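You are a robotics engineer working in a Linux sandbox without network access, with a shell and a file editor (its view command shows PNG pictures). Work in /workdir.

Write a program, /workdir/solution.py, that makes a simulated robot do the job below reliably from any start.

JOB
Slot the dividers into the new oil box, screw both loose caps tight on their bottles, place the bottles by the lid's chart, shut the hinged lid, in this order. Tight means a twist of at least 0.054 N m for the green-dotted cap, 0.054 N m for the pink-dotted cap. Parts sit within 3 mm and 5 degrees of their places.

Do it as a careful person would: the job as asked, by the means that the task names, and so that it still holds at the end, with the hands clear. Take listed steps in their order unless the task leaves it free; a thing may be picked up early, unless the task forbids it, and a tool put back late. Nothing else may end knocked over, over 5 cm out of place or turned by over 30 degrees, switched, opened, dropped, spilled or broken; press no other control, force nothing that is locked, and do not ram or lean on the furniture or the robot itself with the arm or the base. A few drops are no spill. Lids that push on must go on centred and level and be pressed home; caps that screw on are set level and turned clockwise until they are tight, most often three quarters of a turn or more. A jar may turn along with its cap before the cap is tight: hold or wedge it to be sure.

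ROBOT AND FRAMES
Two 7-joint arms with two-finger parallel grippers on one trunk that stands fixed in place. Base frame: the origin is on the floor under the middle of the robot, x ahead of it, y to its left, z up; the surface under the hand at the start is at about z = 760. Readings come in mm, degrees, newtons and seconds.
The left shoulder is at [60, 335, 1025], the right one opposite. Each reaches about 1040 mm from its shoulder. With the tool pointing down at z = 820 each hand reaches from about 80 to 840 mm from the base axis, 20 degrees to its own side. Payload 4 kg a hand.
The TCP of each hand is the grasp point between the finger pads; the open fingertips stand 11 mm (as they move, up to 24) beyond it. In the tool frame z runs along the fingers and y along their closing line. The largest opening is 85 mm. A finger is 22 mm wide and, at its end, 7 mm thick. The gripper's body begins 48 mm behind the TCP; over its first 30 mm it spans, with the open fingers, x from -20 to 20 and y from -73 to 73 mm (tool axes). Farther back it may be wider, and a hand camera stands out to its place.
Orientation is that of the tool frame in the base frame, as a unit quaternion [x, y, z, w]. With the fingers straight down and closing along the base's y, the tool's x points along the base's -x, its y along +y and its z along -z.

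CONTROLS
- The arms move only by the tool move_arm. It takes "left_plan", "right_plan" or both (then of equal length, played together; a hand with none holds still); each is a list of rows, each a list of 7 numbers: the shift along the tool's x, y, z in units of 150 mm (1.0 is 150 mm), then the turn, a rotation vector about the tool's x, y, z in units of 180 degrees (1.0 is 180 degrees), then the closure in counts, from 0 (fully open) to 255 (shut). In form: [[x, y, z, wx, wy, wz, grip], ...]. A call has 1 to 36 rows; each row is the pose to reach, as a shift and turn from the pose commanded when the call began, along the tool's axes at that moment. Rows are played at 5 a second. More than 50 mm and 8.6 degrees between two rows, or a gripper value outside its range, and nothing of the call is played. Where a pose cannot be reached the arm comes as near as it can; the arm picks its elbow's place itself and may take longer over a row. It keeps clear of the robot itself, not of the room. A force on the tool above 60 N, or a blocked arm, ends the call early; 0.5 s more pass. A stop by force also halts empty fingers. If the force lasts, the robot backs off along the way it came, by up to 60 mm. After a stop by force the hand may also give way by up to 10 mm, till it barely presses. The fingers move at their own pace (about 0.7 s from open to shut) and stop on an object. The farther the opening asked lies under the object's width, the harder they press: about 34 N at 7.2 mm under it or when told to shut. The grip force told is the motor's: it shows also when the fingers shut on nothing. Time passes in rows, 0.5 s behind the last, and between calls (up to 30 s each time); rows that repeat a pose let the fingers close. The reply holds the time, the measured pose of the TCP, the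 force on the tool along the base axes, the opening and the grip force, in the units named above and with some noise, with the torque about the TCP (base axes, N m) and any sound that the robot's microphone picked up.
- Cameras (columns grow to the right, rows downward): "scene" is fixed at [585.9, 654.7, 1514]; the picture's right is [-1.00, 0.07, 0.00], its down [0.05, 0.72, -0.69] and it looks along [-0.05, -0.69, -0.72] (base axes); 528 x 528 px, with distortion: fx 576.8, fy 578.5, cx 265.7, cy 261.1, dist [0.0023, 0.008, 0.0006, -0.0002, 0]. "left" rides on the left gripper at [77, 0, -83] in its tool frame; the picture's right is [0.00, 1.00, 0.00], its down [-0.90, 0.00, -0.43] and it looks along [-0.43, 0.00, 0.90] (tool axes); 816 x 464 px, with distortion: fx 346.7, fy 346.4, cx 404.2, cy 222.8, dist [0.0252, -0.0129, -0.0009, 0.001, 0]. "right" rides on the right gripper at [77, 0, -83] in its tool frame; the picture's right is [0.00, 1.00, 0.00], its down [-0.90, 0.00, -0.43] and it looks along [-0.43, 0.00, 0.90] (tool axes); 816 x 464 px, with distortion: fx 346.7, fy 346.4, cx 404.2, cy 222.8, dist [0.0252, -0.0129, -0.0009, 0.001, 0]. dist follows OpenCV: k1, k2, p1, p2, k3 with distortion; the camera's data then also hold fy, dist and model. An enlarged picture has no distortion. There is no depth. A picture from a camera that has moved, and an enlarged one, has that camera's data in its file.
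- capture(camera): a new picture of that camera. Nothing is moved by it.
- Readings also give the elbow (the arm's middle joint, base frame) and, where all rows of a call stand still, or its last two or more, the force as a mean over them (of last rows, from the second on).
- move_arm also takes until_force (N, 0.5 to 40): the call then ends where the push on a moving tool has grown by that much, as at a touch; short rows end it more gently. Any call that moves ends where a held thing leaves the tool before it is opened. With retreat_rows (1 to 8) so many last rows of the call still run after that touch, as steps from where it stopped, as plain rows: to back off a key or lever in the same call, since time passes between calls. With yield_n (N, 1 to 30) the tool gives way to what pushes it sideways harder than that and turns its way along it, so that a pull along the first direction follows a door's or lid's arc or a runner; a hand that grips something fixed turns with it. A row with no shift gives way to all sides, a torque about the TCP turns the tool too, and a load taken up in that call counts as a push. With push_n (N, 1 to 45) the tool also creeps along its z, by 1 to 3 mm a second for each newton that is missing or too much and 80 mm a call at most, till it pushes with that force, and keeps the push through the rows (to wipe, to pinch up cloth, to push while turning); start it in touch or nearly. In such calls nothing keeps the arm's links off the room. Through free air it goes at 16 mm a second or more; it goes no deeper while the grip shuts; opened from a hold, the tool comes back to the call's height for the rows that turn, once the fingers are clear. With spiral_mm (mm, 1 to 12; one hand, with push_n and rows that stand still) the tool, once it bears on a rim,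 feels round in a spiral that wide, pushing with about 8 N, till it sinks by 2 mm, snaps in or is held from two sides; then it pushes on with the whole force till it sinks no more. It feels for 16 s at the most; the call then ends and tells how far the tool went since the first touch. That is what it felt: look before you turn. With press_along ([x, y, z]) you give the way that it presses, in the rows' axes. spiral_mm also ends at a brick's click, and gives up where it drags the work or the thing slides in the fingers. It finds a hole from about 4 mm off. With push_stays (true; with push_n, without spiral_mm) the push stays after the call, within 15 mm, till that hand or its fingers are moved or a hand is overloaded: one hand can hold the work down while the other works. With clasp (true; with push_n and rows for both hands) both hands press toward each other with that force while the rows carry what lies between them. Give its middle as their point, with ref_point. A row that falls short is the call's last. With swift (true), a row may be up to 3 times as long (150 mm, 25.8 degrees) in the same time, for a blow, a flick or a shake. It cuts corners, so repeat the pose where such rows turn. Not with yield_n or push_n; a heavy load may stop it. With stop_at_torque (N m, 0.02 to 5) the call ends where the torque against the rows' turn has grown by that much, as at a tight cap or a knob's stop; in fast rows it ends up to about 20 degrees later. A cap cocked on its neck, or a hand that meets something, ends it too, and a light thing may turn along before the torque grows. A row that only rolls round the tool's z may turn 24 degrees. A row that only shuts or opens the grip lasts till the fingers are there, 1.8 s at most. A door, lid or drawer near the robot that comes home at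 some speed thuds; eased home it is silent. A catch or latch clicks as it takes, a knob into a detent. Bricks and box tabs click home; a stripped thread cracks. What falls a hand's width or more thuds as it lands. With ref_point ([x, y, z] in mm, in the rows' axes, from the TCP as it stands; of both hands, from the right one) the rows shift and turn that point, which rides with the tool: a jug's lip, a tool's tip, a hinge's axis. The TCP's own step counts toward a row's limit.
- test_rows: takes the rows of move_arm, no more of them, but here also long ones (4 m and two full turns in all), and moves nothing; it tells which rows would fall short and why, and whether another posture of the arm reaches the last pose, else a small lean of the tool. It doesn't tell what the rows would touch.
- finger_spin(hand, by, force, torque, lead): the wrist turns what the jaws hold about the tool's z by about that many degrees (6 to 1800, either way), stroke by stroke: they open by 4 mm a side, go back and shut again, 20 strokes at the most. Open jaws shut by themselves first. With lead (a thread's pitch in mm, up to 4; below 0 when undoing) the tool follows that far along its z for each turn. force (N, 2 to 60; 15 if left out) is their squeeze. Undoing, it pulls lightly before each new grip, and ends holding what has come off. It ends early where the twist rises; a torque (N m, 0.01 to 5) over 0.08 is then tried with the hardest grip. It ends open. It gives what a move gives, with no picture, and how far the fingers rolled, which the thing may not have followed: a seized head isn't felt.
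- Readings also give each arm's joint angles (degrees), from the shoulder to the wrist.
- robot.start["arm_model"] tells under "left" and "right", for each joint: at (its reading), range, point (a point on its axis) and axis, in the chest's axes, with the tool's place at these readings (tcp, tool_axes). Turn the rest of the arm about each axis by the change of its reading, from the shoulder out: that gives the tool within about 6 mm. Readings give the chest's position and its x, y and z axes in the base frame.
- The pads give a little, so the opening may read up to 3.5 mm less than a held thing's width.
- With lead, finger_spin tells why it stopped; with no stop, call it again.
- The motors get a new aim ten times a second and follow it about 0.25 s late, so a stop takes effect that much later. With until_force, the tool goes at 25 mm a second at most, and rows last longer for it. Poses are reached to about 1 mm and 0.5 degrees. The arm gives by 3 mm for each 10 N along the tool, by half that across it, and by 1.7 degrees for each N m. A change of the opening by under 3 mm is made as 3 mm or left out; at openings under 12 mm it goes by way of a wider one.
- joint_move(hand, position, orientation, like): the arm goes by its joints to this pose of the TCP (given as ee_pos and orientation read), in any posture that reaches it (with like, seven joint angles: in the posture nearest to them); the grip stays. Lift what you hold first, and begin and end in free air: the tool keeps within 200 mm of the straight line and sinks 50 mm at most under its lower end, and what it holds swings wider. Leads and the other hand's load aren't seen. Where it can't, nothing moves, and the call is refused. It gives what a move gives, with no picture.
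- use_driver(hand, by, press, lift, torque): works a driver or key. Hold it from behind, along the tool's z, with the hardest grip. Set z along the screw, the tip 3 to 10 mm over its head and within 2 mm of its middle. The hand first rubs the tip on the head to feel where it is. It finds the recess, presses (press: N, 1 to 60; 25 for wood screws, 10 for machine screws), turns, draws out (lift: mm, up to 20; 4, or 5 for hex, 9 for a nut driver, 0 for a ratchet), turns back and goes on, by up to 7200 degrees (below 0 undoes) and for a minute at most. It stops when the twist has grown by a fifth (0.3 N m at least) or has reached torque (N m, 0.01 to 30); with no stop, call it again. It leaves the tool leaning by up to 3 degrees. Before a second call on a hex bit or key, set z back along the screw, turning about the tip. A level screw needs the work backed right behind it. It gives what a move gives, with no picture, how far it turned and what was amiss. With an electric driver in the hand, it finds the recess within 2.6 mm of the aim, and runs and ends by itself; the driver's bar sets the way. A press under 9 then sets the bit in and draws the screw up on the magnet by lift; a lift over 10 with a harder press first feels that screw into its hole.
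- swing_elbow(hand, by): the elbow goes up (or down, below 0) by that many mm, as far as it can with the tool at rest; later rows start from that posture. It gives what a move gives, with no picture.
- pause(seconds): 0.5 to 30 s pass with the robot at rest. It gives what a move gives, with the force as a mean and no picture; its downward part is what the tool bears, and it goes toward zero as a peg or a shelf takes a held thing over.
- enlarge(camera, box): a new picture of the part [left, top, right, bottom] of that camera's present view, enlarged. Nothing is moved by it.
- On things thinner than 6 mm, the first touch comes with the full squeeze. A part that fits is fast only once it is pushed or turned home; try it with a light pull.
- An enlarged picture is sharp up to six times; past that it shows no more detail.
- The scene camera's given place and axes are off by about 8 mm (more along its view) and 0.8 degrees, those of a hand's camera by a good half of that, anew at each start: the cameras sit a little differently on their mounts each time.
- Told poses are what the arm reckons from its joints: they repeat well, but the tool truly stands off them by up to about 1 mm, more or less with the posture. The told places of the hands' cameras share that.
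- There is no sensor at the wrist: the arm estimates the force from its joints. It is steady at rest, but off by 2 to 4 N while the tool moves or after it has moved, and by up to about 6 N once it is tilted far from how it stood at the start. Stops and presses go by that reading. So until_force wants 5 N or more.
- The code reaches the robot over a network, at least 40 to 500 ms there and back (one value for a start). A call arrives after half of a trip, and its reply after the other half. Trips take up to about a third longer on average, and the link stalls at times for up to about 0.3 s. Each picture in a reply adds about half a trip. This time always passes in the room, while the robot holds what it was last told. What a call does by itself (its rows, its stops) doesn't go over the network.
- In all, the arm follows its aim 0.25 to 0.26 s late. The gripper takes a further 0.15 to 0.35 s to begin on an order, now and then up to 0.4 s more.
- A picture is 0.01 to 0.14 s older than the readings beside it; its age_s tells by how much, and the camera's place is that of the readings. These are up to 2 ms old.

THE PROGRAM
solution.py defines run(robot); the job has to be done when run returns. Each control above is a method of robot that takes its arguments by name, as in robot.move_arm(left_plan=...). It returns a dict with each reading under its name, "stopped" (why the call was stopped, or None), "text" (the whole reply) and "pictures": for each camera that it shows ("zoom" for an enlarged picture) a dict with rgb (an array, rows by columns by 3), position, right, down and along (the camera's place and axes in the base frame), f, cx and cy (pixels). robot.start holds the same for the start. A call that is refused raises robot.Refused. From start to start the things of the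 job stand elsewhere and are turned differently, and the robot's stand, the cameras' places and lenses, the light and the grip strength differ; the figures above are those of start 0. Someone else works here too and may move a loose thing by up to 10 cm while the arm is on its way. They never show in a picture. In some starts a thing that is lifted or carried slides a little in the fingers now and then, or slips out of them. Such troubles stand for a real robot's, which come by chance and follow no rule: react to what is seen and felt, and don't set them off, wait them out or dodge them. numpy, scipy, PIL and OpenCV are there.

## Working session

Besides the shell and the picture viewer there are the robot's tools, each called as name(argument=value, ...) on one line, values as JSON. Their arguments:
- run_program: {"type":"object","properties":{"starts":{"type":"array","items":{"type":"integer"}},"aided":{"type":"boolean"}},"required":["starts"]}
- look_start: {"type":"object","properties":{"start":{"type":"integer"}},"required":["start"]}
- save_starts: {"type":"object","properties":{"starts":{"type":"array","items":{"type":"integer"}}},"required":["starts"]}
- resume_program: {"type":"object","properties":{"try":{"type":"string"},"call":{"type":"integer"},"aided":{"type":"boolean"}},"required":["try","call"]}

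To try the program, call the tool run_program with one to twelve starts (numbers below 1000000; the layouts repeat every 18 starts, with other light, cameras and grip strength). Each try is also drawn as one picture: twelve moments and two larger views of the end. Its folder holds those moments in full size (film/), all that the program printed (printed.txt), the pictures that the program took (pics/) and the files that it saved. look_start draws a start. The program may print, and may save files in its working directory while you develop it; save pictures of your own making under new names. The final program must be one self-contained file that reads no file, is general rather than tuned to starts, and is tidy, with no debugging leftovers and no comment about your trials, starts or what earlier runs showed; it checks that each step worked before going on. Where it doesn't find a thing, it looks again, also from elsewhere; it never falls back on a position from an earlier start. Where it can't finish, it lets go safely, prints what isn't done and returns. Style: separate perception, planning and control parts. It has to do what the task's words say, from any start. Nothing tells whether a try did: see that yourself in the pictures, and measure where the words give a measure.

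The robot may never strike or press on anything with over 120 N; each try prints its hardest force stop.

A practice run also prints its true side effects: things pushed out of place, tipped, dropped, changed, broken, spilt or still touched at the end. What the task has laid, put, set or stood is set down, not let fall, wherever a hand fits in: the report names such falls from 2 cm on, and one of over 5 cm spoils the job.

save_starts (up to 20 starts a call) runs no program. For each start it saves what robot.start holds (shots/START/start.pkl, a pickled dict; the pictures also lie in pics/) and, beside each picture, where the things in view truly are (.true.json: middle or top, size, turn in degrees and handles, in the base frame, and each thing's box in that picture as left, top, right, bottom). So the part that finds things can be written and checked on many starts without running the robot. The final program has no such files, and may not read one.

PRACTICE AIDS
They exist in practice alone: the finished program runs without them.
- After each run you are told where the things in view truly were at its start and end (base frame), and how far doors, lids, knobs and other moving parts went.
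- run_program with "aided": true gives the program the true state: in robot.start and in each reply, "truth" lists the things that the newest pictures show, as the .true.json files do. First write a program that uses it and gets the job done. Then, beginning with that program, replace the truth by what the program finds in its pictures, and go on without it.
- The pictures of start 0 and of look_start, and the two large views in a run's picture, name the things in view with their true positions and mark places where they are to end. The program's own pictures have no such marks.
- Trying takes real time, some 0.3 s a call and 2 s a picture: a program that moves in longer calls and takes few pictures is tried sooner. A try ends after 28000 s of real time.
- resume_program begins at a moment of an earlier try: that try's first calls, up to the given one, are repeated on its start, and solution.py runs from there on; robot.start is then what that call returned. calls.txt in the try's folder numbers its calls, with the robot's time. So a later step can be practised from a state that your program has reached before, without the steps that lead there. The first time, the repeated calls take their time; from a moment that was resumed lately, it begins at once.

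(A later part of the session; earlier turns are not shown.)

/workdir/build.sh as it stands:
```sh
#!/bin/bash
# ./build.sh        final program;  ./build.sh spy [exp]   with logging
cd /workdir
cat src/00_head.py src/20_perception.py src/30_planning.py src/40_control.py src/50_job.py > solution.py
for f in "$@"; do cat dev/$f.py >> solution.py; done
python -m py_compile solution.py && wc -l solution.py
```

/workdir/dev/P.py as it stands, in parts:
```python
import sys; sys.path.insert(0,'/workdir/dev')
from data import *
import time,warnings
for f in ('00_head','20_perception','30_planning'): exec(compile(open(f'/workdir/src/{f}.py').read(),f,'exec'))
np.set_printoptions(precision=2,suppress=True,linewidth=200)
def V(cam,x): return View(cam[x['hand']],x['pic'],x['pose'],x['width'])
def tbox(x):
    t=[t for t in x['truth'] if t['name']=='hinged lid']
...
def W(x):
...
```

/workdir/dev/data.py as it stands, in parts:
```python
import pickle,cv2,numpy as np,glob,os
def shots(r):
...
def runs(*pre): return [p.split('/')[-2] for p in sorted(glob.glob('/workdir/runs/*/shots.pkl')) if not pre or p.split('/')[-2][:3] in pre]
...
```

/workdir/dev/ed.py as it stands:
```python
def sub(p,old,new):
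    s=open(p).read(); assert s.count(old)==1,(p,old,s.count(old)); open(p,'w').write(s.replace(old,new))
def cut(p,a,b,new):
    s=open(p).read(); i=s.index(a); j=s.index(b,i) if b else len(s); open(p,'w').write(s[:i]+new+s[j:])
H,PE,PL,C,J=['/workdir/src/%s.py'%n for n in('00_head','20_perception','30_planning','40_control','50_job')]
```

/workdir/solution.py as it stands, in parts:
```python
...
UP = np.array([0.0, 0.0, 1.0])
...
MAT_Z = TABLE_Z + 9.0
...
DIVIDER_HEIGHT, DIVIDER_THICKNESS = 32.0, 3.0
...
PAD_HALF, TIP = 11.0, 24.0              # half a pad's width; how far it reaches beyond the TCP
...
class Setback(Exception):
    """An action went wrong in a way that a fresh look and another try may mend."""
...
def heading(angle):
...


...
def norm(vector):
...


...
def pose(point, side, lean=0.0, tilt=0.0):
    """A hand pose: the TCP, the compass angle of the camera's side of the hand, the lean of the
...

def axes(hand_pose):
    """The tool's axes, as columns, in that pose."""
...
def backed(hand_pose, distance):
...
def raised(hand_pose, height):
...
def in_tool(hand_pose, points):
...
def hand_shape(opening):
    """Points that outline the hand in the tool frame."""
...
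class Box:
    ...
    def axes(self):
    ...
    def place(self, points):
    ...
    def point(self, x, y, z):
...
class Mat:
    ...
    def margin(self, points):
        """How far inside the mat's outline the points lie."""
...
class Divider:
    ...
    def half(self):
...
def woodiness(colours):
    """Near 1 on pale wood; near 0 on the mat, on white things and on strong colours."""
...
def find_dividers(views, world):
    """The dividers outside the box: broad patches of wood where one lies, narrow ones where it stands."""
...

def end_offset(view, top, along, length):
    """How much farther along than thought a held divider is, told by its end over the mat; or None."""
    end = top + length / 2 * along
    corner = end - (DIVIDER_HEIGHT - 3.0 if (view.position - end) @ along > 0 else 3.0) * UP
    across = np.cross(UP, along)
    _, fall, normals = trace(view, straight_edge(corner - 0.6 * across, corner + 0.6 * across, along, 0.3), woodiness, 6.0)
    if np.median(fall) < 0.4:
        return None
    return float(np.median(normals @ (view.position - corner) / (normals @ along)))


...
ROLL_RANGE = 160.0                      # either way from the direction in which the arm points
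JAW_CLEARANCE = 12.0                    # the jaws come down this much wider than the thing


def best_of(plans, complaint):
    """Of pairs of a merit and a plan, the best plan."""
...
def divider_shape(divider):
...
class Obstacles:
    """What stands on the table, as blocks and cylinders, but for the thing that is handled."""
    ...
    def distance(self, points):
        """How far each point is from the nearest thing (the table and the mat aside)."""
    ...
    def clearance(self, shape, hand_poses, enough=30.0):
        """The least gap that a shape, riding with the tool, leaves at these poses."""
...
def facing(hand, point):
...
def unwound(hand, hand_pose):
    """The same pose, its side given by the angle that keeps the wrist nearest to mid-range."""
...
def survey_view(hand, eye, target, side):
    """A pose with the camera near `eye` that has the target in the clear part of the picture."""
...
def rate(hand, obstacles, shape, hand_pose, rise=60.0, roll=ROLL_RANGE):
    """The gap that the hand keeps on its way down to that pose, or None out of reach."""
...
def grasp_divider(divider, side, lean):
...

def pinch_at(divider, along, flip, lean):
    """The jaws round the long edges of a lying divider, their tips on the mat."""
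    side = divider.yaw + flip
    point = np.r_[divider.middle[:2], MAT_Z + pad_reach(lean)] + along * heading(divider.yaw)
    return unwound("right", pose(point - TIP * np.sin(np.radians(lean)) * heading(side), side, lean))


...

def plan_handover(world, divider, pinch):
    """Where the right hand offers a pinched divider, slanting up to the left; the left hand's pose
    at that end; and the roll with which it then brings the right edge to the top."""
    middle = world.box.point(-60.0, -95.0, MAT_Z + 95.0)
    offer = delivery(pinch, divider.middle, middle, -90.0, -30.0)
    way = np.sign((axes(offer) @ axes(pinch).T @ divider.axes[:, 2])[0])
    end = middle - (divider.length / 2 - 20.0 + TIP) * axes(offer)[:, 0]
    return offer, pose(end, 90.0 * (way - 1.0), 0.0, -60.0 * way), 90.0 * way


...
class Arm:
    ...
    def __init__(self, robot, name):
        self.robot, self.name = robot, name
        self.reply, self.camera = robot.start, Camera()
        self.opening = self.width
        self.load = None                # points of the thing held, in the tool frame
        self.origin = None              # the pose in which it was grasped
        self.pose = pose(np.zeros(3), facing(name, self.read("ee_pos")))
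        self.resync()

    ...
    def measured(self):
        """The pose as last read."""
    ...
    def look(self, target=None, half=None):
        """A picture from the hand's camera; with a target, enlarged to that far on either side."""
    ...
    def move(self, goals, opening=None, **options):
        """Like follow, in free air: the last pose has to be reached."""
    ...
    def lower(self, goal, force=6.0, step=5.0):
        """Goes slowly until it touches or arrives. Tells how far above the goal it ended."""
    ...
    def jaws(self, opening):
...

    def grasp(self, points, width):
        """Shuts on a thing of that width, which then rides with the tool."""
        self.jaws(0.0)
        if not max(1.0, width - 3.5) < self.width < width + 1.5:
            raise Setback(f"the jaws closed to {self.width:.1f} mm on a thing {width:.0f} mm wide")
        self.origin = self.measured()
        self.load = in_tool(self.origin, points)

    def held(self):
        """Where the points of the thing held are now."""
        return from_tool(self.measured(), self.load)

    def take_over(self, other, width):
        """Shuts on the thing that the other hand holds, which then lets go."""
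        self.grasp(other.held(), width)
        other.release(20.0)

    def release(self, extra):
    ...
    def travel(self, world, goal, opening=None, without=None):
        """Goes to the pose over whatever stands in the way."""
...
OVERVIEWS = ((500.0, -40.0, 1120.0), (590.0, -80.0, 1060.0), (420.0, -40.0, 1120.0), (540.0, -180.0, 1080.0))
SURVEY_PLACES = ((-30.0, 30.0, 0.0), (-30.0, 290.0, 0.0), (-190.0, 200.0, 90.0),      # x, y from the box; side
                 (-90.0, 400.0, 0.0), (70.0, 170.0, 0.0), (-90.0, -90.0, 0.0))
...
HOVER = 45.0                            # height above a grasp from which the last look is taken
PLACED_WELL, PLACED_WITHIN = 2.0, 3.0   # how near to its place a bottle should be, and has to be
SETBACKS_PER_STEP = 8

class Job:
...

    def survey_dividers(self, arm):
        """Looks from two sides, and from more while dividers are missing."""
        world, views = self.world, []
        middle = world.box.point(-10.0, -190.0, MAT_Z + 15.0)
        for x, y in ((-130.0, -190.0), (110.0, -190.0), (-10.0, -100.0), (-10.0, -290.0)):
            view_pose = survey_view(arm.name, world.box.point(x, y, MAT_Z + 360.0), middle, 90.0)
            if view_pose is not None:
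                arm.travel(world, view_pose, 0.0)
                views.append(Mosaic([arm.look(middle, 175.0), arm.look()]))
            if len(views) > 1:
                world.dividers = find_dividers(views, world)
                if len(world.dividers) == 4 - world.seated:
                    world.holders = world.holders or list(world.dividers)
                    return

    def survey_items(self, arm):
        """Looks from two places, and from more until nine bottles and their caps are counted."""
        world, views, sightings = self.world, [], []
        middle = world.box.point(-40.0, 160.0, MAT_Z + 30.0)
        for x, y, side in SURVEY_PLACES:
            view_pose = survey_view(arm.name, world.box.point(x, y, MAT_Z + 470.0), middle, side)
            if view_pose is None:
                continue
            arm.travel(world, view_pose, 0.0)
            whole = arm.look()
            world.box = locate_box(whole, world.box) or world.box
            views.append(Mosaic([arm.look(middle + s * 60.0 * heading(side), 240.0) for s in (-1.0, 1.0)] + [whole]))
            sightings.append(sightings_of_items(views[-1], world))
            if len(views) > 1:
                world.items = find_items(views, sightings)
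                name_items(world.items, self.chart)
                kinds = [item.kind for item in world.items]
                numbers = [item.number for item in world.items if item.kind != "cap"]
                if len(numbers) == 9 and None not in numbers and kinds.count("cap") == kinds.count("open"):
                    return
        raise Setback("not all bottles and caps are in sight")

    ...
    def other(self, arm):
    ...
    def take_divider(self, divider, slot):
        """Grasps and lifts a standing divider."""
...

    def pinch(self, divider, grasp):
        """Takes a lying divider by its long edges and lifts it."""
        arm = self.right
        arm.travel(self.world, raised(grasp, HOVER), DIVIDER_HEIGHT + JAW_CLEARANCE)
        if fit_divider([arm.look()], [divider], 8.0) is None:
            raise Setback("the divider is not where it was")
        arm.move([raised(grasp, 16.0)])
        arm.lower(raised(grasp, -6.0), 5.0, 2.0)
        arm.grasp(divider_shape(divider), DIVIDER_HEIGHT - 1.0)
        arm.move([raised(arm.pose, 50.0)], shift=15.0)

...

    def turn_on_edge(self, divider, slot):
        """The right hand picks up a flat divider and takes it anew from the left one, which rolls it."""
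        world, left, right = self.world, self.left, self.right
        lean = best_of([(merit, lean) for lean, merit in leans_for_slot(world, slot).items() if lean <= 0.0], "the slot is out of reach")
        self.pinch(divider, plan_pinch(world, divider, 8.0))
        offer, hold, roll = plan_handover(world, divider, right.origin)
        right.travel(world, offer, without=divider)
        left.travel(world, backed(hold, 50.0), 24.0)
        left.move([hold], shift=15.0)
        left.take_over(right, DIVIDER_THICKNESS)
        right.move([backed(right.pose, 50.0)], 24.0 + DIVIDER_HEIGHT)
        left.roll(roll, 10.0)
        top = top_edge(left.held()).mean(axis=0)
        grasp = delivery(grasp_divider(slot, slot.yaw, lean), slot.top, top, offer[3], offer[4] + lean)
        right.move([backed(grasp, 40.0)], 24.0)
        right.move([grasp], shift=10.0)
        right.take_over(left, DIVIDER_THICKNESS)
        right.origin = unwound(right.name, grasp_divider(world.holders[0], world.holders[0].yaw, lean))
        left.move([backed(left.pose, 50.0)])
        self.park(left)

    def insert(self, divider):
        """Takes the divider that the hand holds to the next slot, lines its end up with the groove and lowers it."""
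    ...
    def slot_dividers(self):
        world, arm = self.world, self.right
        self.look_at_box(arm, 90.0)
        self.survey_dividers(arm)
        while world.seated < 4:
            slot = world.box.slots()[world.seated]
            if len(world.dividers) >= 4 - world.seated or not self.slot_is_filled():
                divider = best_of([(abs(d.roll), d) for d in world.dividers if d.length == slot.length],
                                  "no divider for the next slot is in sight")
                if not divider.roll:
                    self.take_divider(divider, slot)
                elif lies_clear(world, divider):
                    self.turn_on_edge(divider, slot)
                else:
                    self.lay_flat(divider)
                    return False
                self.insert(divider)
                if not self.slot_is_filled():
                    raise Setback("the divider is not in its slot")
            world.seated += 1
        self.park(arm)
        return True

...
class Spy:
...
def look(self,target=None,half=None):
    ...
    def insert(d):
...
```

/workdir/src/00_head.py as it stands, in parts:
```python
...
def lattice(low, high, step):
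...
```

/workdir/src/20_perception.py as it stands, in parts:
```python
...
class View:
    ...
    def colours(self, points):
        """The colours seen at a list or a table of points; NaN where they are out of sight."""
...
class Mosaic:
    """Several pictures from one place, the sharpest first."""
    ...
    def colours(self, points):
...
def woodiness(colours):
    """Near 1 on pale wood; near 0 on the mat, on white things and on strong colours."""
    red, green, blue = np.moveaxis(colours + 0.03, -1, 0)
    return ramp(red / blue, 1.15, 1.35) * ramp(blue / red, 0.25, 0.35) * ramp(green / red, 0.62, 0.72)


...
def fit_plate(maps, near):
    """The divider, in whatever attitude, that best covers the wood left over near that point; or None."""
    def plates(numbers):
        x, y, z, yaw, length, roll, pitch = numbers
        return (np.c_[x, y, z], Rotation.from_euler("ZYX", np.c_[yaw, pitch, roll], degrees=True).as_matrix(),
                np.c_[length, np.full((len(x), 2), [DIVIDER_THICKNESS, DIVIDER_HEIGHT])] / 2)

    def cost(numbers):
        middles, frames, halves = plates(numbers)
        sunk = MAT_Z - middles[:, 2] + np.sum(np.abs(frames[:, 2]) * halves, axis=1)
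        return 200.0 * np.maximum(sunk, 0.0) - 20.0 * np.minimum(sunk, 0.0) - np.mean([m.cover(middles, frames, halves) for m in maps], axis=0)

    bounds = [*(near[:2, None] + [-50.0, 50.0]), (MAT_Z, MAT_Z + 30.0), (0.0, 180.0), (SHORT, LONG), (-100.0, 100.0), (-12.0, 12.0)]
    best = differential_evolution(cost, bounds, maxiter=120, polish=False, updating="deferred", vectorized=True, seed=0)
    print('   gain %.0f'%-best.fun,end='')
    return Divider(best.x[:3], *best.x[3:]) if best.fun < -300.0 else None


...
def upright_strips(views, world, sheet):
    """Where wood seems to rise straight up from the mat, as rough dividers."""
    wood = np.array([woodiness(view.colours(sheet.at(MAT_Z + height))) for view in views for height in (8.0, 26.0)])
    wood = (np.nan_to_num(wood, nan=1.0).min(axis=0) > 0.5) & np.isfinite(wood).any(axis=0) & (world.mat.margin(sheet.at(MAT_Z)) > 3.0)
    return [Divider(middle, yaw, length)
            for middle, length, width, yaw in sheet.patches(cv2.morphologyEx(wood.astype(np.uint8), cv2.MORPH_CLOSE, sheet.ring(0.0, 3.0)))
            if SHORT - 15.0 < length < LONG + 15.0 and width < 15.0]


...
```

View /workdir/tmp/a.png

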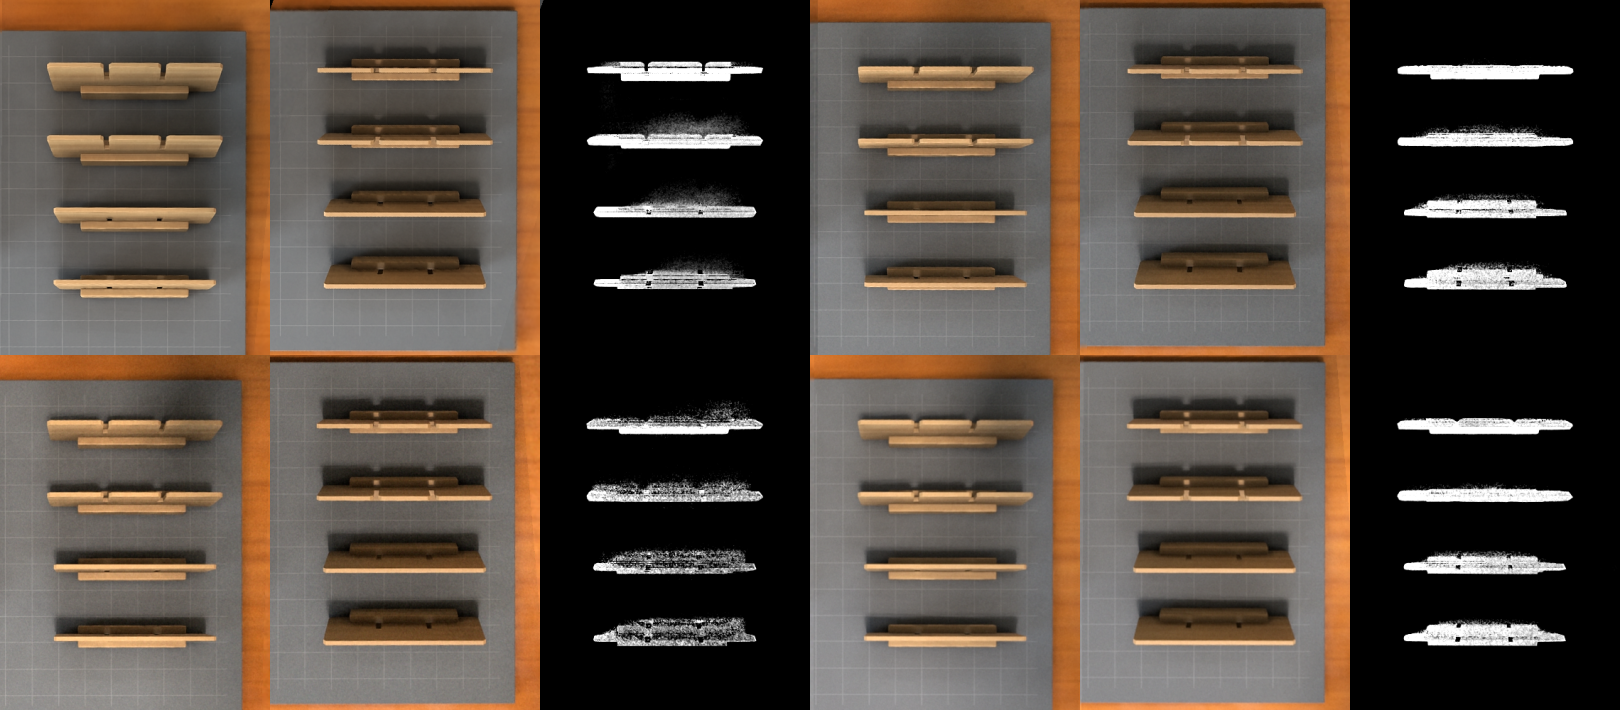

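```bash
cd /workdir/dev; sed -i 's/LONG + 15.0 and width < 15.0\]/LONG + 15.0 and width < DIVIDER_HEIGHT]/; s/nan=1.0).min(axis=0) > 0.5) & np.isfinite(wood).any(axis=0) & (world.mat.margin(sheet/nan=1.0).min(axis=0) > 0.7) \& np.isfinite(wood).any(axis=0) \& (world.mat.margin(sheet/' ../src/20_perception.py; python t_fd.py 020 021 022 023 2>&1 | grep -v '^... 2 4 \. \. \. \.'
```

```text
303 2 3 . . . 0.8s
304 2 3 . . . 0.8s
   gain 3149320 3 4 [69][0, -1, -6] L0 y0 r-90 p0 . . . 1.6s
   gain 3191320 3 4 [69][0, -1, -6] L0 y0 r-90 p0 . . . 1.7s
   gain 3162320 3 4 [69][0, -1, -6] L0 y-0 r-90 p0 . . . 1.6s
   gain 3183320 3 4 [69][0, -1, -6] L0 y0 r-90 p0 . . . 1.6s
   gain 1438   gain 1014321 2 4 . [180][-1, 0, 6] L1 y0 r36 p8 . [180][4, -1, -1] L1 y-0 r-32 p-0 1.3s
   gain 2455   gain 263321 3 3 [35][-3, 3, -2] L-4 y-0 r-43 p4 . MISS3 . 2.5s
   gain 3555   gain 1520321 3 4 MISS85 . [98][9, 3, -6] L-9 y-34 r90 p1 . 2.3s
   gain 3541   gain 1912   gain 1531321 3 4 [87][4, 1, 0] L-0 y1 r-69 p1 MISS87 MISS91 . 3.2s
   gain 3525   gain 3134   gain 995   gain 71321 3 3 [87][1, -1, -2] L-0 y1 r-89 p4 MISS87 [91][-3, 2, -5] L-4 y-0 r93 p0 [165][9, -5, -2] L8 y2 r64 p-4 4.7s
   gain 813322 3 4 [30][1, -3, -2] L-0 y1 r-38 p-6 . . . 1.8s
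   gain 3945322 3 4 . . [90][1, -1, 0] L0 y-1 r90 p0 . 1.7s
   gain 3898   gain 2565322 3 4 . [105][-1, 3, -4] L8 y-1 r93 p-1 [90][1, -1, 0] L0 y-0 r90 p0 . 2.3s
   gain 3914   gain 2549   gain 2838322 3 4 . [105][-1, 3, -5] L9 y-0 r-96 p-0 [90][1, 0, 0] L0 y-0 r90 p0 [68][2, -2, -6] L0 y-0 r-90 p0 3.2s
323 3 4 . . . . 0.9s
323 3 4 . . . . 1.1s
   gain 1012   gain 1463321 2 4 . [180][-1, -1, 6] L0 y1 r37 p9 . [180][3, -2, -2] L0 y0 r-38 p-0 1.5s
   gain 3918321 2 3 . [90][-2, 1, 0] L0 y0 r90 p0 . 1.5s
   gain 3793321 2 3 . [90][-1, 0, 0] L0 y0 r90 p0 . 1.4s
   gain 1383321 4 3 . [90][-1, -3, 6] L-3 y1 r-86 p-4 . 3.0s
   gain 2638322 4 4 [44][0, 1, -5] L-1 y0 r-55 p3 . [4][0, -1, 0] L0 y0 r0 p0 . 2.5s
```

```bash
cd /workdir/dev; cat > t_w.py <<'EOF'
from P import *
for r in runs('020','021','023'):
    s=shots(r); xs=[x for x in s if x['tag']=='survey_dividers']
    if not xs: continue
    ms=[Mosaic([W(xs[i]),W(xs[i+1])]) for i in (0,2)]; T=sorted([t for t in xs[0]['truth'] if 'divider' in t['name']],key=lambda t:t['centre'][0])
    def st(c):
        c=c.reshape(-1,3)+.03; q=lambda v:np.percentile(v,[5,50,95]).round(2)
        return 'r/b%s g/r%s r%.2f'%(q(c[:,0]/c[:,2]),q(c[:,1]/c[:,0]),np.median(c[:,0]))
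    c=np.array(T[0]['centre'])
    face=ms[1].colours(c+lattice((1.5,-50,2),(1.5,50,13),1.)); sh=np.array([m.colours(c+lattice((11,-35,-16),(22,35,-16),1.)) for m in ms])
    tb=ms[0].colours(np.r_[c[:2],760]+lattice((0,-110,0),(150,-95,0),2.))
    print(r[-3:],'dark',st(face),'| shadow',st(sh[1]),'| table',st(tb))
EOF
python t_w.py | cut -c1-200
```

```text
rt0 dark r/b[2.06 2.27 2.39] g/r[0.7  0.72 0.75] r1.13 | shadow r/b[1.06 1.12 1.15] g/r[0.93 0.95 0.99] r0.82 | table r/b[3.4  3.65 3.99] g/r[0.57 0.59 0.61] r1.87
206 dark r/b[2.17 2.41 2.53] g/r[0.69 0.71 0.73] r1.24 | shadow r/b[1.03 1.12 1.18] g/r[0.92 0.95 0.98] r0.83 | table r/b[3.53 3.83 4.26] g/r[0.56 0.58 0.6 ] r1.79
300 dark r/b[2.15 2.35 2.5 ] g/r[0.69 0.71 0.74] r1.10 | shadow r/b[1.12 1.19 1.24] g/r[0.89 0.92 0.97] r0.82 | table r/b[3.38 3.65 4.04] g/r[0.57 0.59 0.61] r1.70
301 dark r/b[2.13 2.32 2.45] g/r[0.71 0.73 0.75] r1.11 | shadow r/b[1.05 1.1  1.24] g/r[0.93 0.96 0.98] r0.91 | table r/b[3.59 3.92 4.38] g/r[0.57 0.59 0.61] r1.85
302 dark r/b[1.84 2.3  2.42] g/r[0.7  0.72 0.77] r0.97 | shadow r/b[1.03 1.06 1.25] g/r[0.92 0.97 0.99] r0.79 | table r/b[3.51 3.74 4.11] g/r[0.58 0.6  0.62] r1.53
303 dark r/b[2.23 2.43 2.5 ] g/r[0.69 0.7  0.73] r1.11 | shadow r/b[1.08 1.13 1.17] g/r[0.94 0.95 0.97] r0.74 | table r/b[3.32 3.54 3.79] g/r[0.59 0.61 0.62] r1.69
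304 dark r/b[1.95 2.38 2.83] g/r[0.69 0.71 0.76] r1.17 | shadow r/b[1.08 1.16 1.21] g/r[0.93 0.95 0.97] r0.68 | table r/b[3.45 3.67 4.  ] g/r[0.57 0.59 0.61] r1.45
305 dark r/b[2.22 2.44 2.66] g/r[0.68 0.7  0.73] r1.05 | shadow r/b[1.07 1.17 1.3 ] g/r[0.9  0.94 0.97] r0.70 | table r/b[nan nan nan] g/r[nan nan nan] rnan
307 dark r/b[1.76 2.02 2.13] g/r[0.73 0.75 0.79] r1.49 | shadow r/b[0.92 1.01 1.07] g/r[0.96 0.99 1.03] r0.81 | table r/b[2.98 3.21 3.57] g/r[0.59 0.62 0.63] r1.60
308 dark r/b[2.09 2.35 2.57] g/r[0.69 0.72 0.75] r1.02 | shadow r/b[1.04 1.11 1.26] g/r[0.91 0.96 1.  ] r0.67 | table r/b[3.41 3.74 4.15] g/r[0.57 0.59 0.6 ] r1.61
310 dark r/b[2.25 2.46 2.55] g/r[0.7  0.71 0.73] r1.05 | shadow r/b[1.09 1.15 1.22] g/r[0.93 0.94 0.97] r0.83 | table r/b[nan nan nan] g/r[nan nan nan] rnan
321 dark r/b[2.33 2.62 2.9 ] g/r[0.66 0.69 0.72] r0.96 | shadow r/b[1.08 1.13 1.35] g/r[0.88 0.94 0.98] r0.86 | table r/b[3.8  4.27 4.89] g/r[0.54 0.56 0.59] r1.81
322 dark r/b[2.12 2.32 2.48] g/r[0.7  0.72 0.75] r1.02 | shadow r/b[1.05 1.1  1.24] g/r[0.92 0.95 0.98] r0.89 | table r/b[3.35 3.66 4.05] g/r[0.58 0.6  0.61] r1.75
```

```bash
cd /workdir/dev; cat t_fb.py; python t_fb.py > /tmp/fb0.txt 2>&1; sed -i 's|return ramp(red / blue, 1.15, 1.35) \* ramp(blue / red, 0.25, 0.35) \* ramp(green / red, 0.62, 0.72)|return ramp(red / (blue + 0.08), 1.12, 1.3) * ramp(blue / red, 0.25, 0.33) * ramp(green / red, 0.61, 0.68)|' ../src/20_perception.py; python t_fb.py > /tmp/fb1.txt 2>&1; paste /tmp/fb0.txt /tmp/fb1.txt | cut -c1-160 | tail -60; python t_fd.py 020 021 022 023 2>&1 | grep -v '^... 2 4 \. \. \. \.'
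```

```text
import sys
from P import *
src=open('/workdir/src/20_perception.py').read()
i=src.index('def spot_box'); j=src.index('def commonest_grey')
exec(src[i:j].replace("    return best[1]","    DBG.append(best[0]); return best[1]"))
DBG=[]
for r in runs(*sys.argv[1:]):
    s=shots(r); x=s[0]; x['grey']=np.full(3,110.); v=W(x); v.camera.grey=commonest_grey(v); b=spot_box(v)
    g=[y['grey'] for y in s if y['hand']=='right'][-1]
    print(r,v.camera.grey.round(),g.round(),round(DBG[-1],2),b and (b.centre-tbox(x).centre if x['truth'] else b.centre).round(),b and b.yaw)
Traceback (most recent call last):	Traceback (most recent call last):
  File "/workdir/dev/t_fb.py", line 8, in <module>	  File "/workdir/dev/t_fb.py", line 8, in <module>
    s=shots(r); x=s[0]; x['grey']=np.full(3,110.); v=W(x); v.camera.grey=commonest_grey(v); b=spot_box(v)	    s=shots(r); x=s[0]; x['grey']=np.full(3,110.); v=W
  File "/workdir/dev/P.py", line 11, in W	  File "/workdir/dev/P.py", line 11, in W
    c=Camera(); c.mount,c.grey=x['mount'].copy(),x['grey'].copy(); return View(c,x['pic'],x['pose'],x['width'])	    c=Camera(); c.mount,c.grey=x['mount'].copy()
KeyError: 'mount'	KeyError: 'mount'
303 2 3 . . . 0.8s
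304 2 3 . . . 0.7s
   gain 3118320 3 4 [69][0, -1, -6] L0 y-0 r-90 p0 . . . 1.8s
   gain 3114320 3 4 [69][0, -1, -6] L0 y-0 r-90 p0 . . . 1.8s
   gain 3117320 3 4 [69][1, -2, -1] L-1 y1 r-76 p-1 . . . 1.8s
   gain 3116320 3 4 [69][0, -1, -6] L0 y-0 r-90 p0 . . . 1.6s
   gain 2381   gain 203321 3 3 [35][-1, -1, -4] L-4 y-0 r-44 p-2 . MISS3 . 2.5s
   gain 3534   gain 1131321 3 4 MISS85 . MISS98 . 2.8s
   gain 3522   gain 1964   gain 1445321 3 4 [87][3, 0, 2] L-0 y-1 r-67 p3 MISS87 MISS91 . 3.7s
   gain 3457   gain 2229   gain 847   gain 468321 3 4 [87][-11, -2, -1] L-0 y16 r96 p4 MISS87 [91][-5, 6, -6] L-4 y-58 r93 p0 [165][0, 9, 2] L9 y-2 r16 p-2 4.8s
   gain 826322 3 4 [30][0, -4, -6] L-1 y-0 r-35 p2 . . . 1.8s
   gain 3908322 3 4 . . [90][1, -1, 0] L0 y-0 r90 p0 . 1.9s
   gain 3900   gain 2541322 3 4 . [105][-1, 3, -4] L8 y-1 r-86 p-1 [90][1, -1, 0] L0 y-0 r90 p0 . 2.4s
   gain 3899   gain 2505   gain 2752322 3 4 . [105][-1, 3, -4] L8 y-1 r-96 p1 [90][1, 0, 0] L0 y-1 r90 p0 [68][2, -2, -6] L0 y-0 r-90 p0 3.1s
323 3 4 . . . . 0.9s
323 3 4 . . . . 1.0s
   gain 3897321 2 3 . [90][-1, 1, 0] L0 y-0 r90 p0 . 1.4s
   gain 3775321 2 3 . [90][-1, 0, 0] L0 y1 r90 p0 . 1.4s
   gain 1373321 4 3 . [90][0, -4, 7] L-5 y-1 r92 p-5 . 3.3s
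   gain 2597322 4 4 [44][0, 2, -3] L-3 y-1 r-53 p4 . [4][0, 0, 0] L0 y0 r0 p0 . 2.2s
```

```bash
cd /workdir/dev; python t_fb.py 016 017 019 020 021 022 2>&1 | cut -c1-120
```

```text
016_start198 [151. 156. 152.] [110. 110. 110.] 0.6 [6. 0.] 0.0
016_start199 [102. 112. 117.] [ 98. 109. 117.] 1.0 [-2.  6.] 0.0
016_start203 [121. 123. 116.] [110. 110. 110.] 0.94 [-0. -2.] 0.0
017_start198 [151. 155. 152.] [110. 110. 110.] 0.59 [6. 0.] -4.0
017_start199 [102. 112. 117.] [ 97. 109. 117.] 1.0 [-2.  6.] 0.0
017_start203 [122. 123. 116.] [110. 110. 110.] 0.94 [-0. -2.] 0.0
017_start206 [80. 86. 85.] [74. 84. 80.] 0.97 [-2.  2.] 0.0
017_start207 [143. 147. 148.] [110. 110. 110.] 0.82 [ 8. -2.] 0.0
017_start213 [ 99. 105. 107.] [ 92.  98. 101.] 0.93 [ 4. -8.] 0.0
019_start0 [ 95. 100. 101.] [ 89.  97. 100.] 1.0 [6. 8.] 0.0
019_start206 [79. 86. 85.] [70. 78. 75.] 0.99 [-2.  2.] 0.0
020_start0 [ 95. 100. 102.] [ 88.  97. 100.] 1.0 [6. 8.] 0.0
020_start206 [79. 86. 85.] [70. 77. 75.] 0.99 [-2.  2.] 0.0
021_start300 [83. 87. 86.] [80. 87. 86.] 0.93 [0. 0.] 0.0
021_start301 [81. 83. 81.] [74. 77. 74.] 0.93 [4. 0.] 0.0
021_start302 [104. 107. 109.] [ 99. 104. 107.] 0.94 [ 4. -6.] 0.0
021_start303 [131. 136. 134.] [107. 115. 115.] 0.88 [ 6. -2.] 0.0
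021_start304 [ 99. 100.  93.] [ 99. 101.  96.] 0.97 [2. 8.] 0.0
021_start305 [ 98. 105. 110.] [ 90.  98. 105.] 0.74 [-4. -4.] 0.0
021_start307 [139. 149. 154.] [103. 107. 102.] 0.79 [14.  6.] 0.0
021_start308 [ 99. 109. 109.] [ 97. 108. 109.] 0.9 [-4.  4.] 0.0
021_start309 [102. 121. 129.] [110. 110. 110.] 0.81 [2. 8.] 0.0
021_start310 [ 99. 103. 101.] [81. 86. 86.] 1.0 [-2. -4.] 0.0
022_start320 [109. 116. 125.] [ 90. 101. 112.] 0.97 [-4. -4.] 0.0
022_start321 [86. 91. 90.] [76. 84. 87.] 0.99 [4. 0.] 0.0
022_start322 [116. 115. 108.] [95. 97. 93.] 0.98 [ 0. -4.] 0.0
022_start323 [111. 110. 111.] [109. 111. 113.] 0.99 [-2.  2.] 0.0
```

```bash
cd /workdir/dev; cat > e1.py <<'EOF'
from ed import *
sub(PE,"    print('   gain %.0f'%-best.fun,end='')\n","")
sub(PE,"def end_offset(",'''def wood_at(view, divider):
    """Whether the picture shows wood all along where the divider is thought to be."""
    line = divider.middle + np.linspace(-0.9, 0.9, 20)[:, None] * divider.half[0] * divider.axes[:, 0]
    return bool(np.nanmean(woodiness(view.colours(line))) > 0.75)


def end_offset(''')
cut(PL,"def pinch_at(","def plan_handover(",'''def pinch_at(divider, along, flip):
    """The jaws astride a fallen divider, their tips on the mat."""
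    return unwound("right", pose(np.r_[divider.middle[:2], MAT_Z + TIP] + along * heading(divider.yaw), divider.yaw + flip))


def plan_pinch(world, divider, reach):
    """The pinch with the most room, up to that far from the divider's middle."""
    obstacles, shape, plans = Obstacles(world, divider), hand_shape(PINCH_OPENING), []
    for along, flip in product(np.linspace(-reach, reach, 21), (0.0, 180.0)):
        pinch = pinch_at(divider, along, flip)
        gap = rate("right", obstacles, shape, pinch)
        if gap is not None:
            plans.append((min(gap, 6.0) - abs(along) / 30.0 - abs(pinch[3] - facing("right", pinch)) / 180.0, pinch))
    return best_of(plans, "the divider is out of reach")


def lies_clear(world, divider):
    """Whether a divider lies flat on the bare mat, with room for the jaws at its middle."""
    obstacles = Obstacles(world, divider)
    return bool(abs(divider.roll) == 90.0 and obstacles.distance(divider_shape(divider)).min() > 3.0
                and obstacles.clearance(hand_shape(PINCH_OPENING), [pinch_at(divider, 0.0, 0.0)]) > 2.0)


def plan_to_lay_flat(world, divider):
    """A pinch of a divider that lies on or near something, and the pose that lays it on the bare mat."""
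    obstacles, plans = Obstacles(world, divider), []
    pinch, shape = plan_pinch(world, divider, divider.length / 2), hand_shape(PINCH_OPENING)
    along = in_tool(pinch, divider.middle)[0]
    for spot, side in product(lattice((-120.0, -200.0, MAT_Z), (40.0, -20.0, MAT_Z), 15.0), (0.0, 90.0, 180.0, -90.0)):
        laid = Divider(world.box.place(spot) + divider.half[1] * UP, world.box.yaw + side, divider.length, 90.0)
        room = min(obstacles.distance(divider_shape(laid)).min(), world.mat.margin(divider_shape(laid)).min())
        if room > 6.0:
            down = pinch_at(laid, -along, 0.0)
            room = min(room, *(rate("right", obstacles, shape, p) or 0.0 for p in (down, pinch_at(laid, 0.0, 0.0))))
            plans.append((min(room, 12.0) - norm(down[:3] - pinch[:3]) / 100.0 - abs(down[3] - pinch[3]) / 90.0, down))
    return pinch, best_of(plans, "no free place for the divider")


''')
sub(PL,"wider than the thing\n","wider than the thing\nPINCH_OPENING = DIVIDER_HEIGHT + 10.0\n")
cut(C,"    def grasp(self","    def held(",'''    def grasp(self, points, *widths):
        """Shuts on a thing of one of those widths, which then rides with the tool."""
        self.jaws(0.0)
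        if not any(max(1.0, width - 3.5) < self.width < width + 1.5 for width in widths):
            raise Setback(f"the jaws closed to {self.width:.1f} mm on a thing {widths[0]:.0f} mm wide")
        self.origin = self.measured()
        self.load = in_tool(self.origin, points)

''')
sub(C,"        self.grasp(other.held(), width)\n","        self.grasp(other.held(), width)\n        self.origin = raised(self.origin, MAT_Z - self.held()[:, 2].min())\n")
sub(C,"# the pose in which it was grasped","# the pose in which it can be put back")
cut(J,"    def pinch(self","    def turn_on_edge(",'''    def pinch(self, divider, grasp, *widths):
        """Shuts the jaws on a fallen divider and lifts it."""
        arm = self.right
        arm.travel(self.world, raised(grasp, HOVER), PINCH_OPENING)
        if not wood_at(arm.look(), divider):
            raise Setback("the divider is not where it was")
        arm.lower(raised(grasp, -4.0), 5.0, 3.0)
        arm.grasp(divider_shape(divider), *widths)
        arm.move([raised(arm.pose, 50.0)], shift=15.0)

    def lay_flat(self, divider):
        """Lays a fallen divider on the bare mat; one that comes up by its faces is let go at a slant."""
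        arm = self.right
        up, down = plan_to_lay_flat(self.world, divider)
        self.pinch(divider, up, DIVIDER_HEIGHT - 1.0, DIVIDER_THICKNESS)
        if arm.width < DIVIDER_HEIGHT / 2:
            down[5] = 30.0 * np.sign(axes(down)[:2, 1] @ (self.world.box.centre - down[:2]))
        arm.travel(self.world, raised(down, 35.0), without=divider)
        arm.lower(raised(down, -2.5))
        arm.release(9.0)
        arm.move([backed(arm.pose, 50.0)], shift=10.0)

''')
sub(J,"plan_pinch(world, divider, 8.0))","plan_pinch(world, divider, 8.0), DIVIDER_HEIGHT - 1.0)")
sub(J,"        right.origin = unwound(right.name, grasp_divider(world.holders[0], world.holders[0].yaw, lean))\n","")
cut(J,"    def survey_dividers(","    def survey_items(",'''    def survey_dividers(self, arm):
        """Looks from two sides, and from more while dividers are missing."""
        world, views = self.world, []
        for eye, target, side in DIVIDER_VIEWS:
            middle = world.box.point(*target, MAT_Z + 15.0)
            view_pose = survey_view(arm.name, world.box.point(*eye, MAT_Z + 360.0), middle, side)
            if view_pose is not None:
                arm.travel(world, view_pose, 0.0)
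                views.append(Mosaic([arm.look(middle, 175.0), arm.look()]))
            if len(views) > 1:
                world.dividers = find_dividers(views, world)
                if len(world.dividers) >= 4 - world.seated and (len(views) > 2 or not any(d.roll for d in world.dividers)):
                    break
        world.holders = world.holders or [divider.holder for divider in world.dividers if not divider.roll]

''')
sub(J,"SURVEY_PLACES = (",'''DIVIDER_VIEWS = (((-130.0, -190.0), (-10.0, -190.0), 90.0), ((110.0, -190.0), (-10.0, -190.0), 90.0),   # eye, target; side
                 ((-60.0, -90.0), (-30.0, -140.0), -90.0), ((-10.0, -290.0), (-10.0, -160.0), -90.0),
                 ((-150.0, 0.0), (-100.0, -20.0), -90.0))
SURVEY_PLACES = (''')
cut(J,"                divider = best_of([(abs(d.roll)","                self.insert(divider)",'''                divider = best_of([(abs(d.roll), d) for d in world.dividers if d.roll or d.length == slot.length],
                                  "no divider for the next slot is in sight")
                if not divider.roll:
                    self.take_divider(divider, slot)
                elif lies_clear(world, divider) and divider.length == slot.length:
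                    self.turn_on_edge(divider, slot)
                else:
                    self.lay_flat(divider)
                    return False
''')
EOF
python e1.py; cd ..; ./build.sh spy exp; cat > sd.sh <<'EOF'
#!/bin/bash
for d in runs/$1*; do echo $d; grep -n '^##\|^== [^l]\|^== lay\|Setback\|find_dividers.* r[-1-9]\|Trace\|Error' $d/printed.txt | sed -e 's/div1[0-9]*\[[^]]*\]@[-0-9.]* r0/./g' -e 's/; the commanded.*//'| cut -c1-190 | uniq | head -${2:-30}; done
EOF
chmod +x sd.sh; sed -i 's/^SETBACKS_PER_STEP = 8/SETBACKS_PER_STEP = 5/' solution.py
```

```text
2206 solution.py
```

run_program(starts=[321,322], aided=true)

```text
start 321: the program ran to its end; ended at 451 s after 250 calls; force stops 0; side effects: none; picture: runs/024_start321/film.png
truly, at the start (base frame, mm): long divider middle [610.0, -215.0, 785.0], turned -90.0 degrees; short divider middle [510.0, -215.0, 785.0], turned -90.0 degrees; long divider middle [560.0, -215.0, 785.0], turned -90.0 degrees; short divider middle [460.0, -215.0, 785.0], turned -90.0 degrees; patchouli oil bottle middle [550.0, 163.0, 799.0], turned -115.0 degrees; lime oil bottle middle [490.0, 105.0, 797.0], turned -78.0 degrees; clove oil bottle middle [609.0, 85.0, 799.0], turned -1.0 degrees; jasmine oil bottle middle [607.0, 297.0, 790.0], turned -179.0 degrees; chamomile oil bottle middle [556.0, 304.0, 790.0], turned 178.0 degrees; rose oil bottle middle [490.0, 159.0, 797.0], turned -80.0 degrees; pepper oil bottle middle [550.0, 101.0, 799.0], turned -93.0 degrees; mandarin oil bottle middle [449.0, 227.0, 799.0], turned -150.0 degrees; juniper oil bottle middle [617.0, 179.0, 799.0], turned 21.0 degrees; green-dotted cap middle [375.0, 88.0, 770.0], turned 80.0 degrees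; pink-dotted cap middle [433.0, 159.0, 778.0], turned -90.0 degrees; hinged lid middle [653.0, -20.0, 868.0], turned to 108.0 degrees (shut 0.0, open 108.0)
truly, at the end (base frame, mm): long divider middle [540.0, -2.0, 790.0], turned 0.0 degrees; short divider middle [560.0, -20.0, 790.0], turned -90.0 degrees; long divider middle [540.0, -39.0, 790.0], turned 0.0 degrees; short divider middle [520.0, -20.0, 790.0], turned -90.0 degrees; patchouli oil bottle middle [550.0, 163.0, 799.0], turned -115.0 degrees; lime oil bottle middle [490.0, 105.0, 797.0], turned -78.0 degrees; clove oil bottle middle [609.0, 85.0, 799.0], turned -1.0 degrees; jasmine oil bottle middle [607.0, 297.0, 790.0], turned -179.0 degrees; chamomile oil bottle middle [556.0, 304.0, 790.0], turned 178.0 degrees; rose oil bottle middle [490.0, 159.0, 797.0], turned -80.0 degrees; pepper oil bottle middle [550.0, 101.0, 799.0], turned -93.0 degrees; mandarin oil bottle middle [449.0, 227.0, 799.0], turned -150.0 degrees; juniper oil bottle middle [617.0, 179.0, 799.0], turned 21.0 degrees; green-dotted cap middle [375.0, 88.0, 770.0], turned 80.0 degrees; pink-dotted cap middle [433.0, 159.0, 778.0], turned -90.0 degrees; hinged lid middle [652.0, -20.0, 868.0], turned to 108.0 degrees (shut 0.0, open 108.0)
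truly, parts that move: hinged lid turns from 0 (shut) to 108 (open) degrees: 108 at the start, 108 to 108 on the way, 108 at the end
                                                                                                                                                                                                                                                                                                                                                                                                                                                                                                                                                                                                                                                                                                                                                                                                                                                                                                                                                                                                                                                                                                                                                                                                                                                                                                                                                                                                                                                                                                                                                                                                                                                                                                                                                                                                                                                                                                                                                                                                                                                                                                                                                                                                                                                                                                                                                          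                                                                                                                                                                                                                      
END t 450.8 cpu 16

start 322: the program ran to its end; ended at 478 s after 250 calls; force stops 0; side effects: none; picture: runs/024_start322/film.png
truly, at the start (base frame, mm): long divider middle [610.0, -215.0, 785.0], turned -90.0 degrees; short divider middle [510.0, -215.0, 785.0], turned -90.0 degrees; long divider middle [560.0, -215.0, 785.0], turned -90.0 degrees; short divider middle [460.0, -215.0, 785.0], turned -90.0 degrees; patchouli oil bottle middle [553.0, 145.0, 799.0], turned 27.0 degrees; lime oil bottle middle [454.0, 101.0, 797.0], turned 180.0 degrees; clove oil bottle middle [610.0, 105.0, 799.0], turned -91.0 degrees; jasmine oil bottle middle [637.0, 337.0, 790.0], turned -25.0 degrees; chamomile oil bottle middle [587.0, 302.0, 790.0], turned -52.0 degrees; rose oil bottle middle [490.0, 159.0, 797.0], turned -80.0 degrees; pepper oil bottle middle [550.0, 101.0, 799.0], turned -93.0 degrees; mandarin oil bottle middle [469.0, 216.0, 799.0], turned 93.0 degrees; juniper oil bottle middle [610.0, 159.0, 799.0], turned -69.0 degrees; green-dotted cap middle [415.0, 78.0, 778.0], turned -42.0 degrees; pink-dotted cap middle [424.0, 184.0, 778.0], turned 54.0 degrees; hinged lid middle [653.0, -20.0, 868.0], turned to 108.0 degrees (shut 0.0, open 108.0)
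truly, at the end (base frame, mm): long divider middle [540.0, -2.0, 790.0], turned 0.0 degrees; short divider middle [560.0, -21.0, 790.0], turned -90.0 degrees; long divider middle [540.0, -39.0, 790.0], turned 0.0 degrees; short divider middle [520.0, -21.0, 790.0], turned -90.0 degrees; patchouli oil bottle middle [553.0, 145.0, 799.0], turned 27.0 degrees; lime oil bottle middle [454.0, 101.0, 797.0], turned 180.0 degrees; clove oil bottle middle [610.0, 105.0, 799.0], turned -91.0 degrees; jasmine oil bottle middle [637.0, 337.0, 790.0], turned -25.0 degrees; chamomile oil bottle middle [587.0, 302.0, 790.0], turned -52.0 degrees; rose oil bottle middle [490.0, 159.0, 797.0], turned -80.0 degrees; pepper oil bottle middle [550.0, 101.0, 799.0], turned -93.0 degrees; mandarin oil bottle middle [469.0, 216.0, 799.0], turned 93.0 degrees; juniper oil bottle middle [610.0, 159.0, 799.0], turned -69.0 degrees; green-dotted cap middle [415.0, 78.0, 778.0], turned -42.0 degrees; pink-dotted cap middle [424.0, 184.0, 778.0], turned 54.0 degrees; hinged lid middle [652.0, -20.0, 868.0], turned to 108.0 degrees (shut 0.0, open 108.0)
truly, parts that move: hinged lid turns from 0 (shut) to 108 (open) degrees: 108 at the start, 108 to 108 on the way, 108 at the end
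                                                                                                                                                                                                                                                                                                                                                                                                                                                                                                                                                                                                                                                                                                                                                                                                                                                                                                                                                                                                                                                                                                                                                                                                                                                                                                                                                                                                                                                                                                                                                                                                                                                                                                                                                                                                                                                                                                                                                                                                                                                                                                                                                                                                                                                                                                                                                                                                                                                                                                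                                                                                
END t 477.9 cpu 18
```

```bash
cd /workdir; ./sd.sh 024
```

```text
runs/024_start321
44:== insert .
83:## dropped at 104.81981540883056
85:Setback: slipped (on purpose)
105:=> find_dividers [. . div122[555.4, -139.5, 770.5]@137.5 r90] 1.4s
115:=> find_dividers [. . div122[555.6, -139.6, 770.5]@137.5 r90] 2.2s
116:== lay_flat div122[555.6, -139.6, 770.5]@137.5 r90
150:Setback: the divider is not where it was
169:=> find_dividers [. . div122[419.0, -130.9, 770.5]@90.6 r90] 1.6s
180:=> find_dividers [. . div122[419.1, -131.0, 770.5]@90.4 r90] 2.3s
181:== turn_on_edge div122[419.1, -131.0, 770.5]@90.4 r90 .
211:== insert div122[419.1, -131.0, 770.5]@90.4 r90
252:== insert .
293:## dropped at 116.42704663097501
295:Setback: slipped (on purpose)
326:== insert .
354:## [('l', [540.0, -2.0, 790.0], 0.0, 0), ('s', [560.0, -20.0, 790.0], -90.0, 180), ('l', [540.0, -39.0, 790.0], 0.0, 0), ('s', [520.0, -20.0, 790.0], -90.0, 180)]
runs/024_start322
45:## dropped at 79.61684123957374
47:Setback: slipped (on purpose)
66:=> find_dividers [. . . div121[582.1, -168.8, 772.2]@94.0 r-86] 1.6s
76:=> find_dividers [. . . div122[582.8, -173.8, 772.6]@95.0 r94] 2.3s
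77:== lay_flat div122[582.8, -173.8, 772.6]@95.0 r94
108:=> find_dividers [. . . div122[420.9, -157.9, 770.5]@88.8 r-90] 1.7s
119:=> find_dividers [. . . div122[420.5, -157.7, 770.5]@88.5 r-90] 2.5s
120:== turn_on_edge div122[420.5, -157.7, 770.5]@88.5 r-90 .
153:## dropped at 67.42537227435893
155:Setback: slipped (on purpose)
176:=> find_dividers [. . . div122[445.3, -103.7, 770.5]@177.4 r-90] 1.5s
187:=> find_dividers [. . . div122[444.6, -103.5, 770.5]@177.8 r-90] 2.1s
188:== turn_on_edge div122[444.6, -103.5, 770.5]@177.8 r-90 .
216:== insert div122[444.6, -103.5, 770.5]@177.8 r-90
256:== insert .
296:== insert .
335:== insert .
363:## [('l', [540.0, -2.0, 790.0], 0.0, 0), ('s', [560.0, -21.0, 790.0], -90.0, 180), ('l', [540.0, -39.0, 790.0], 0.0, 0), ('s', [520.0, -21.0, 790.0], -90.0, 180)]
```

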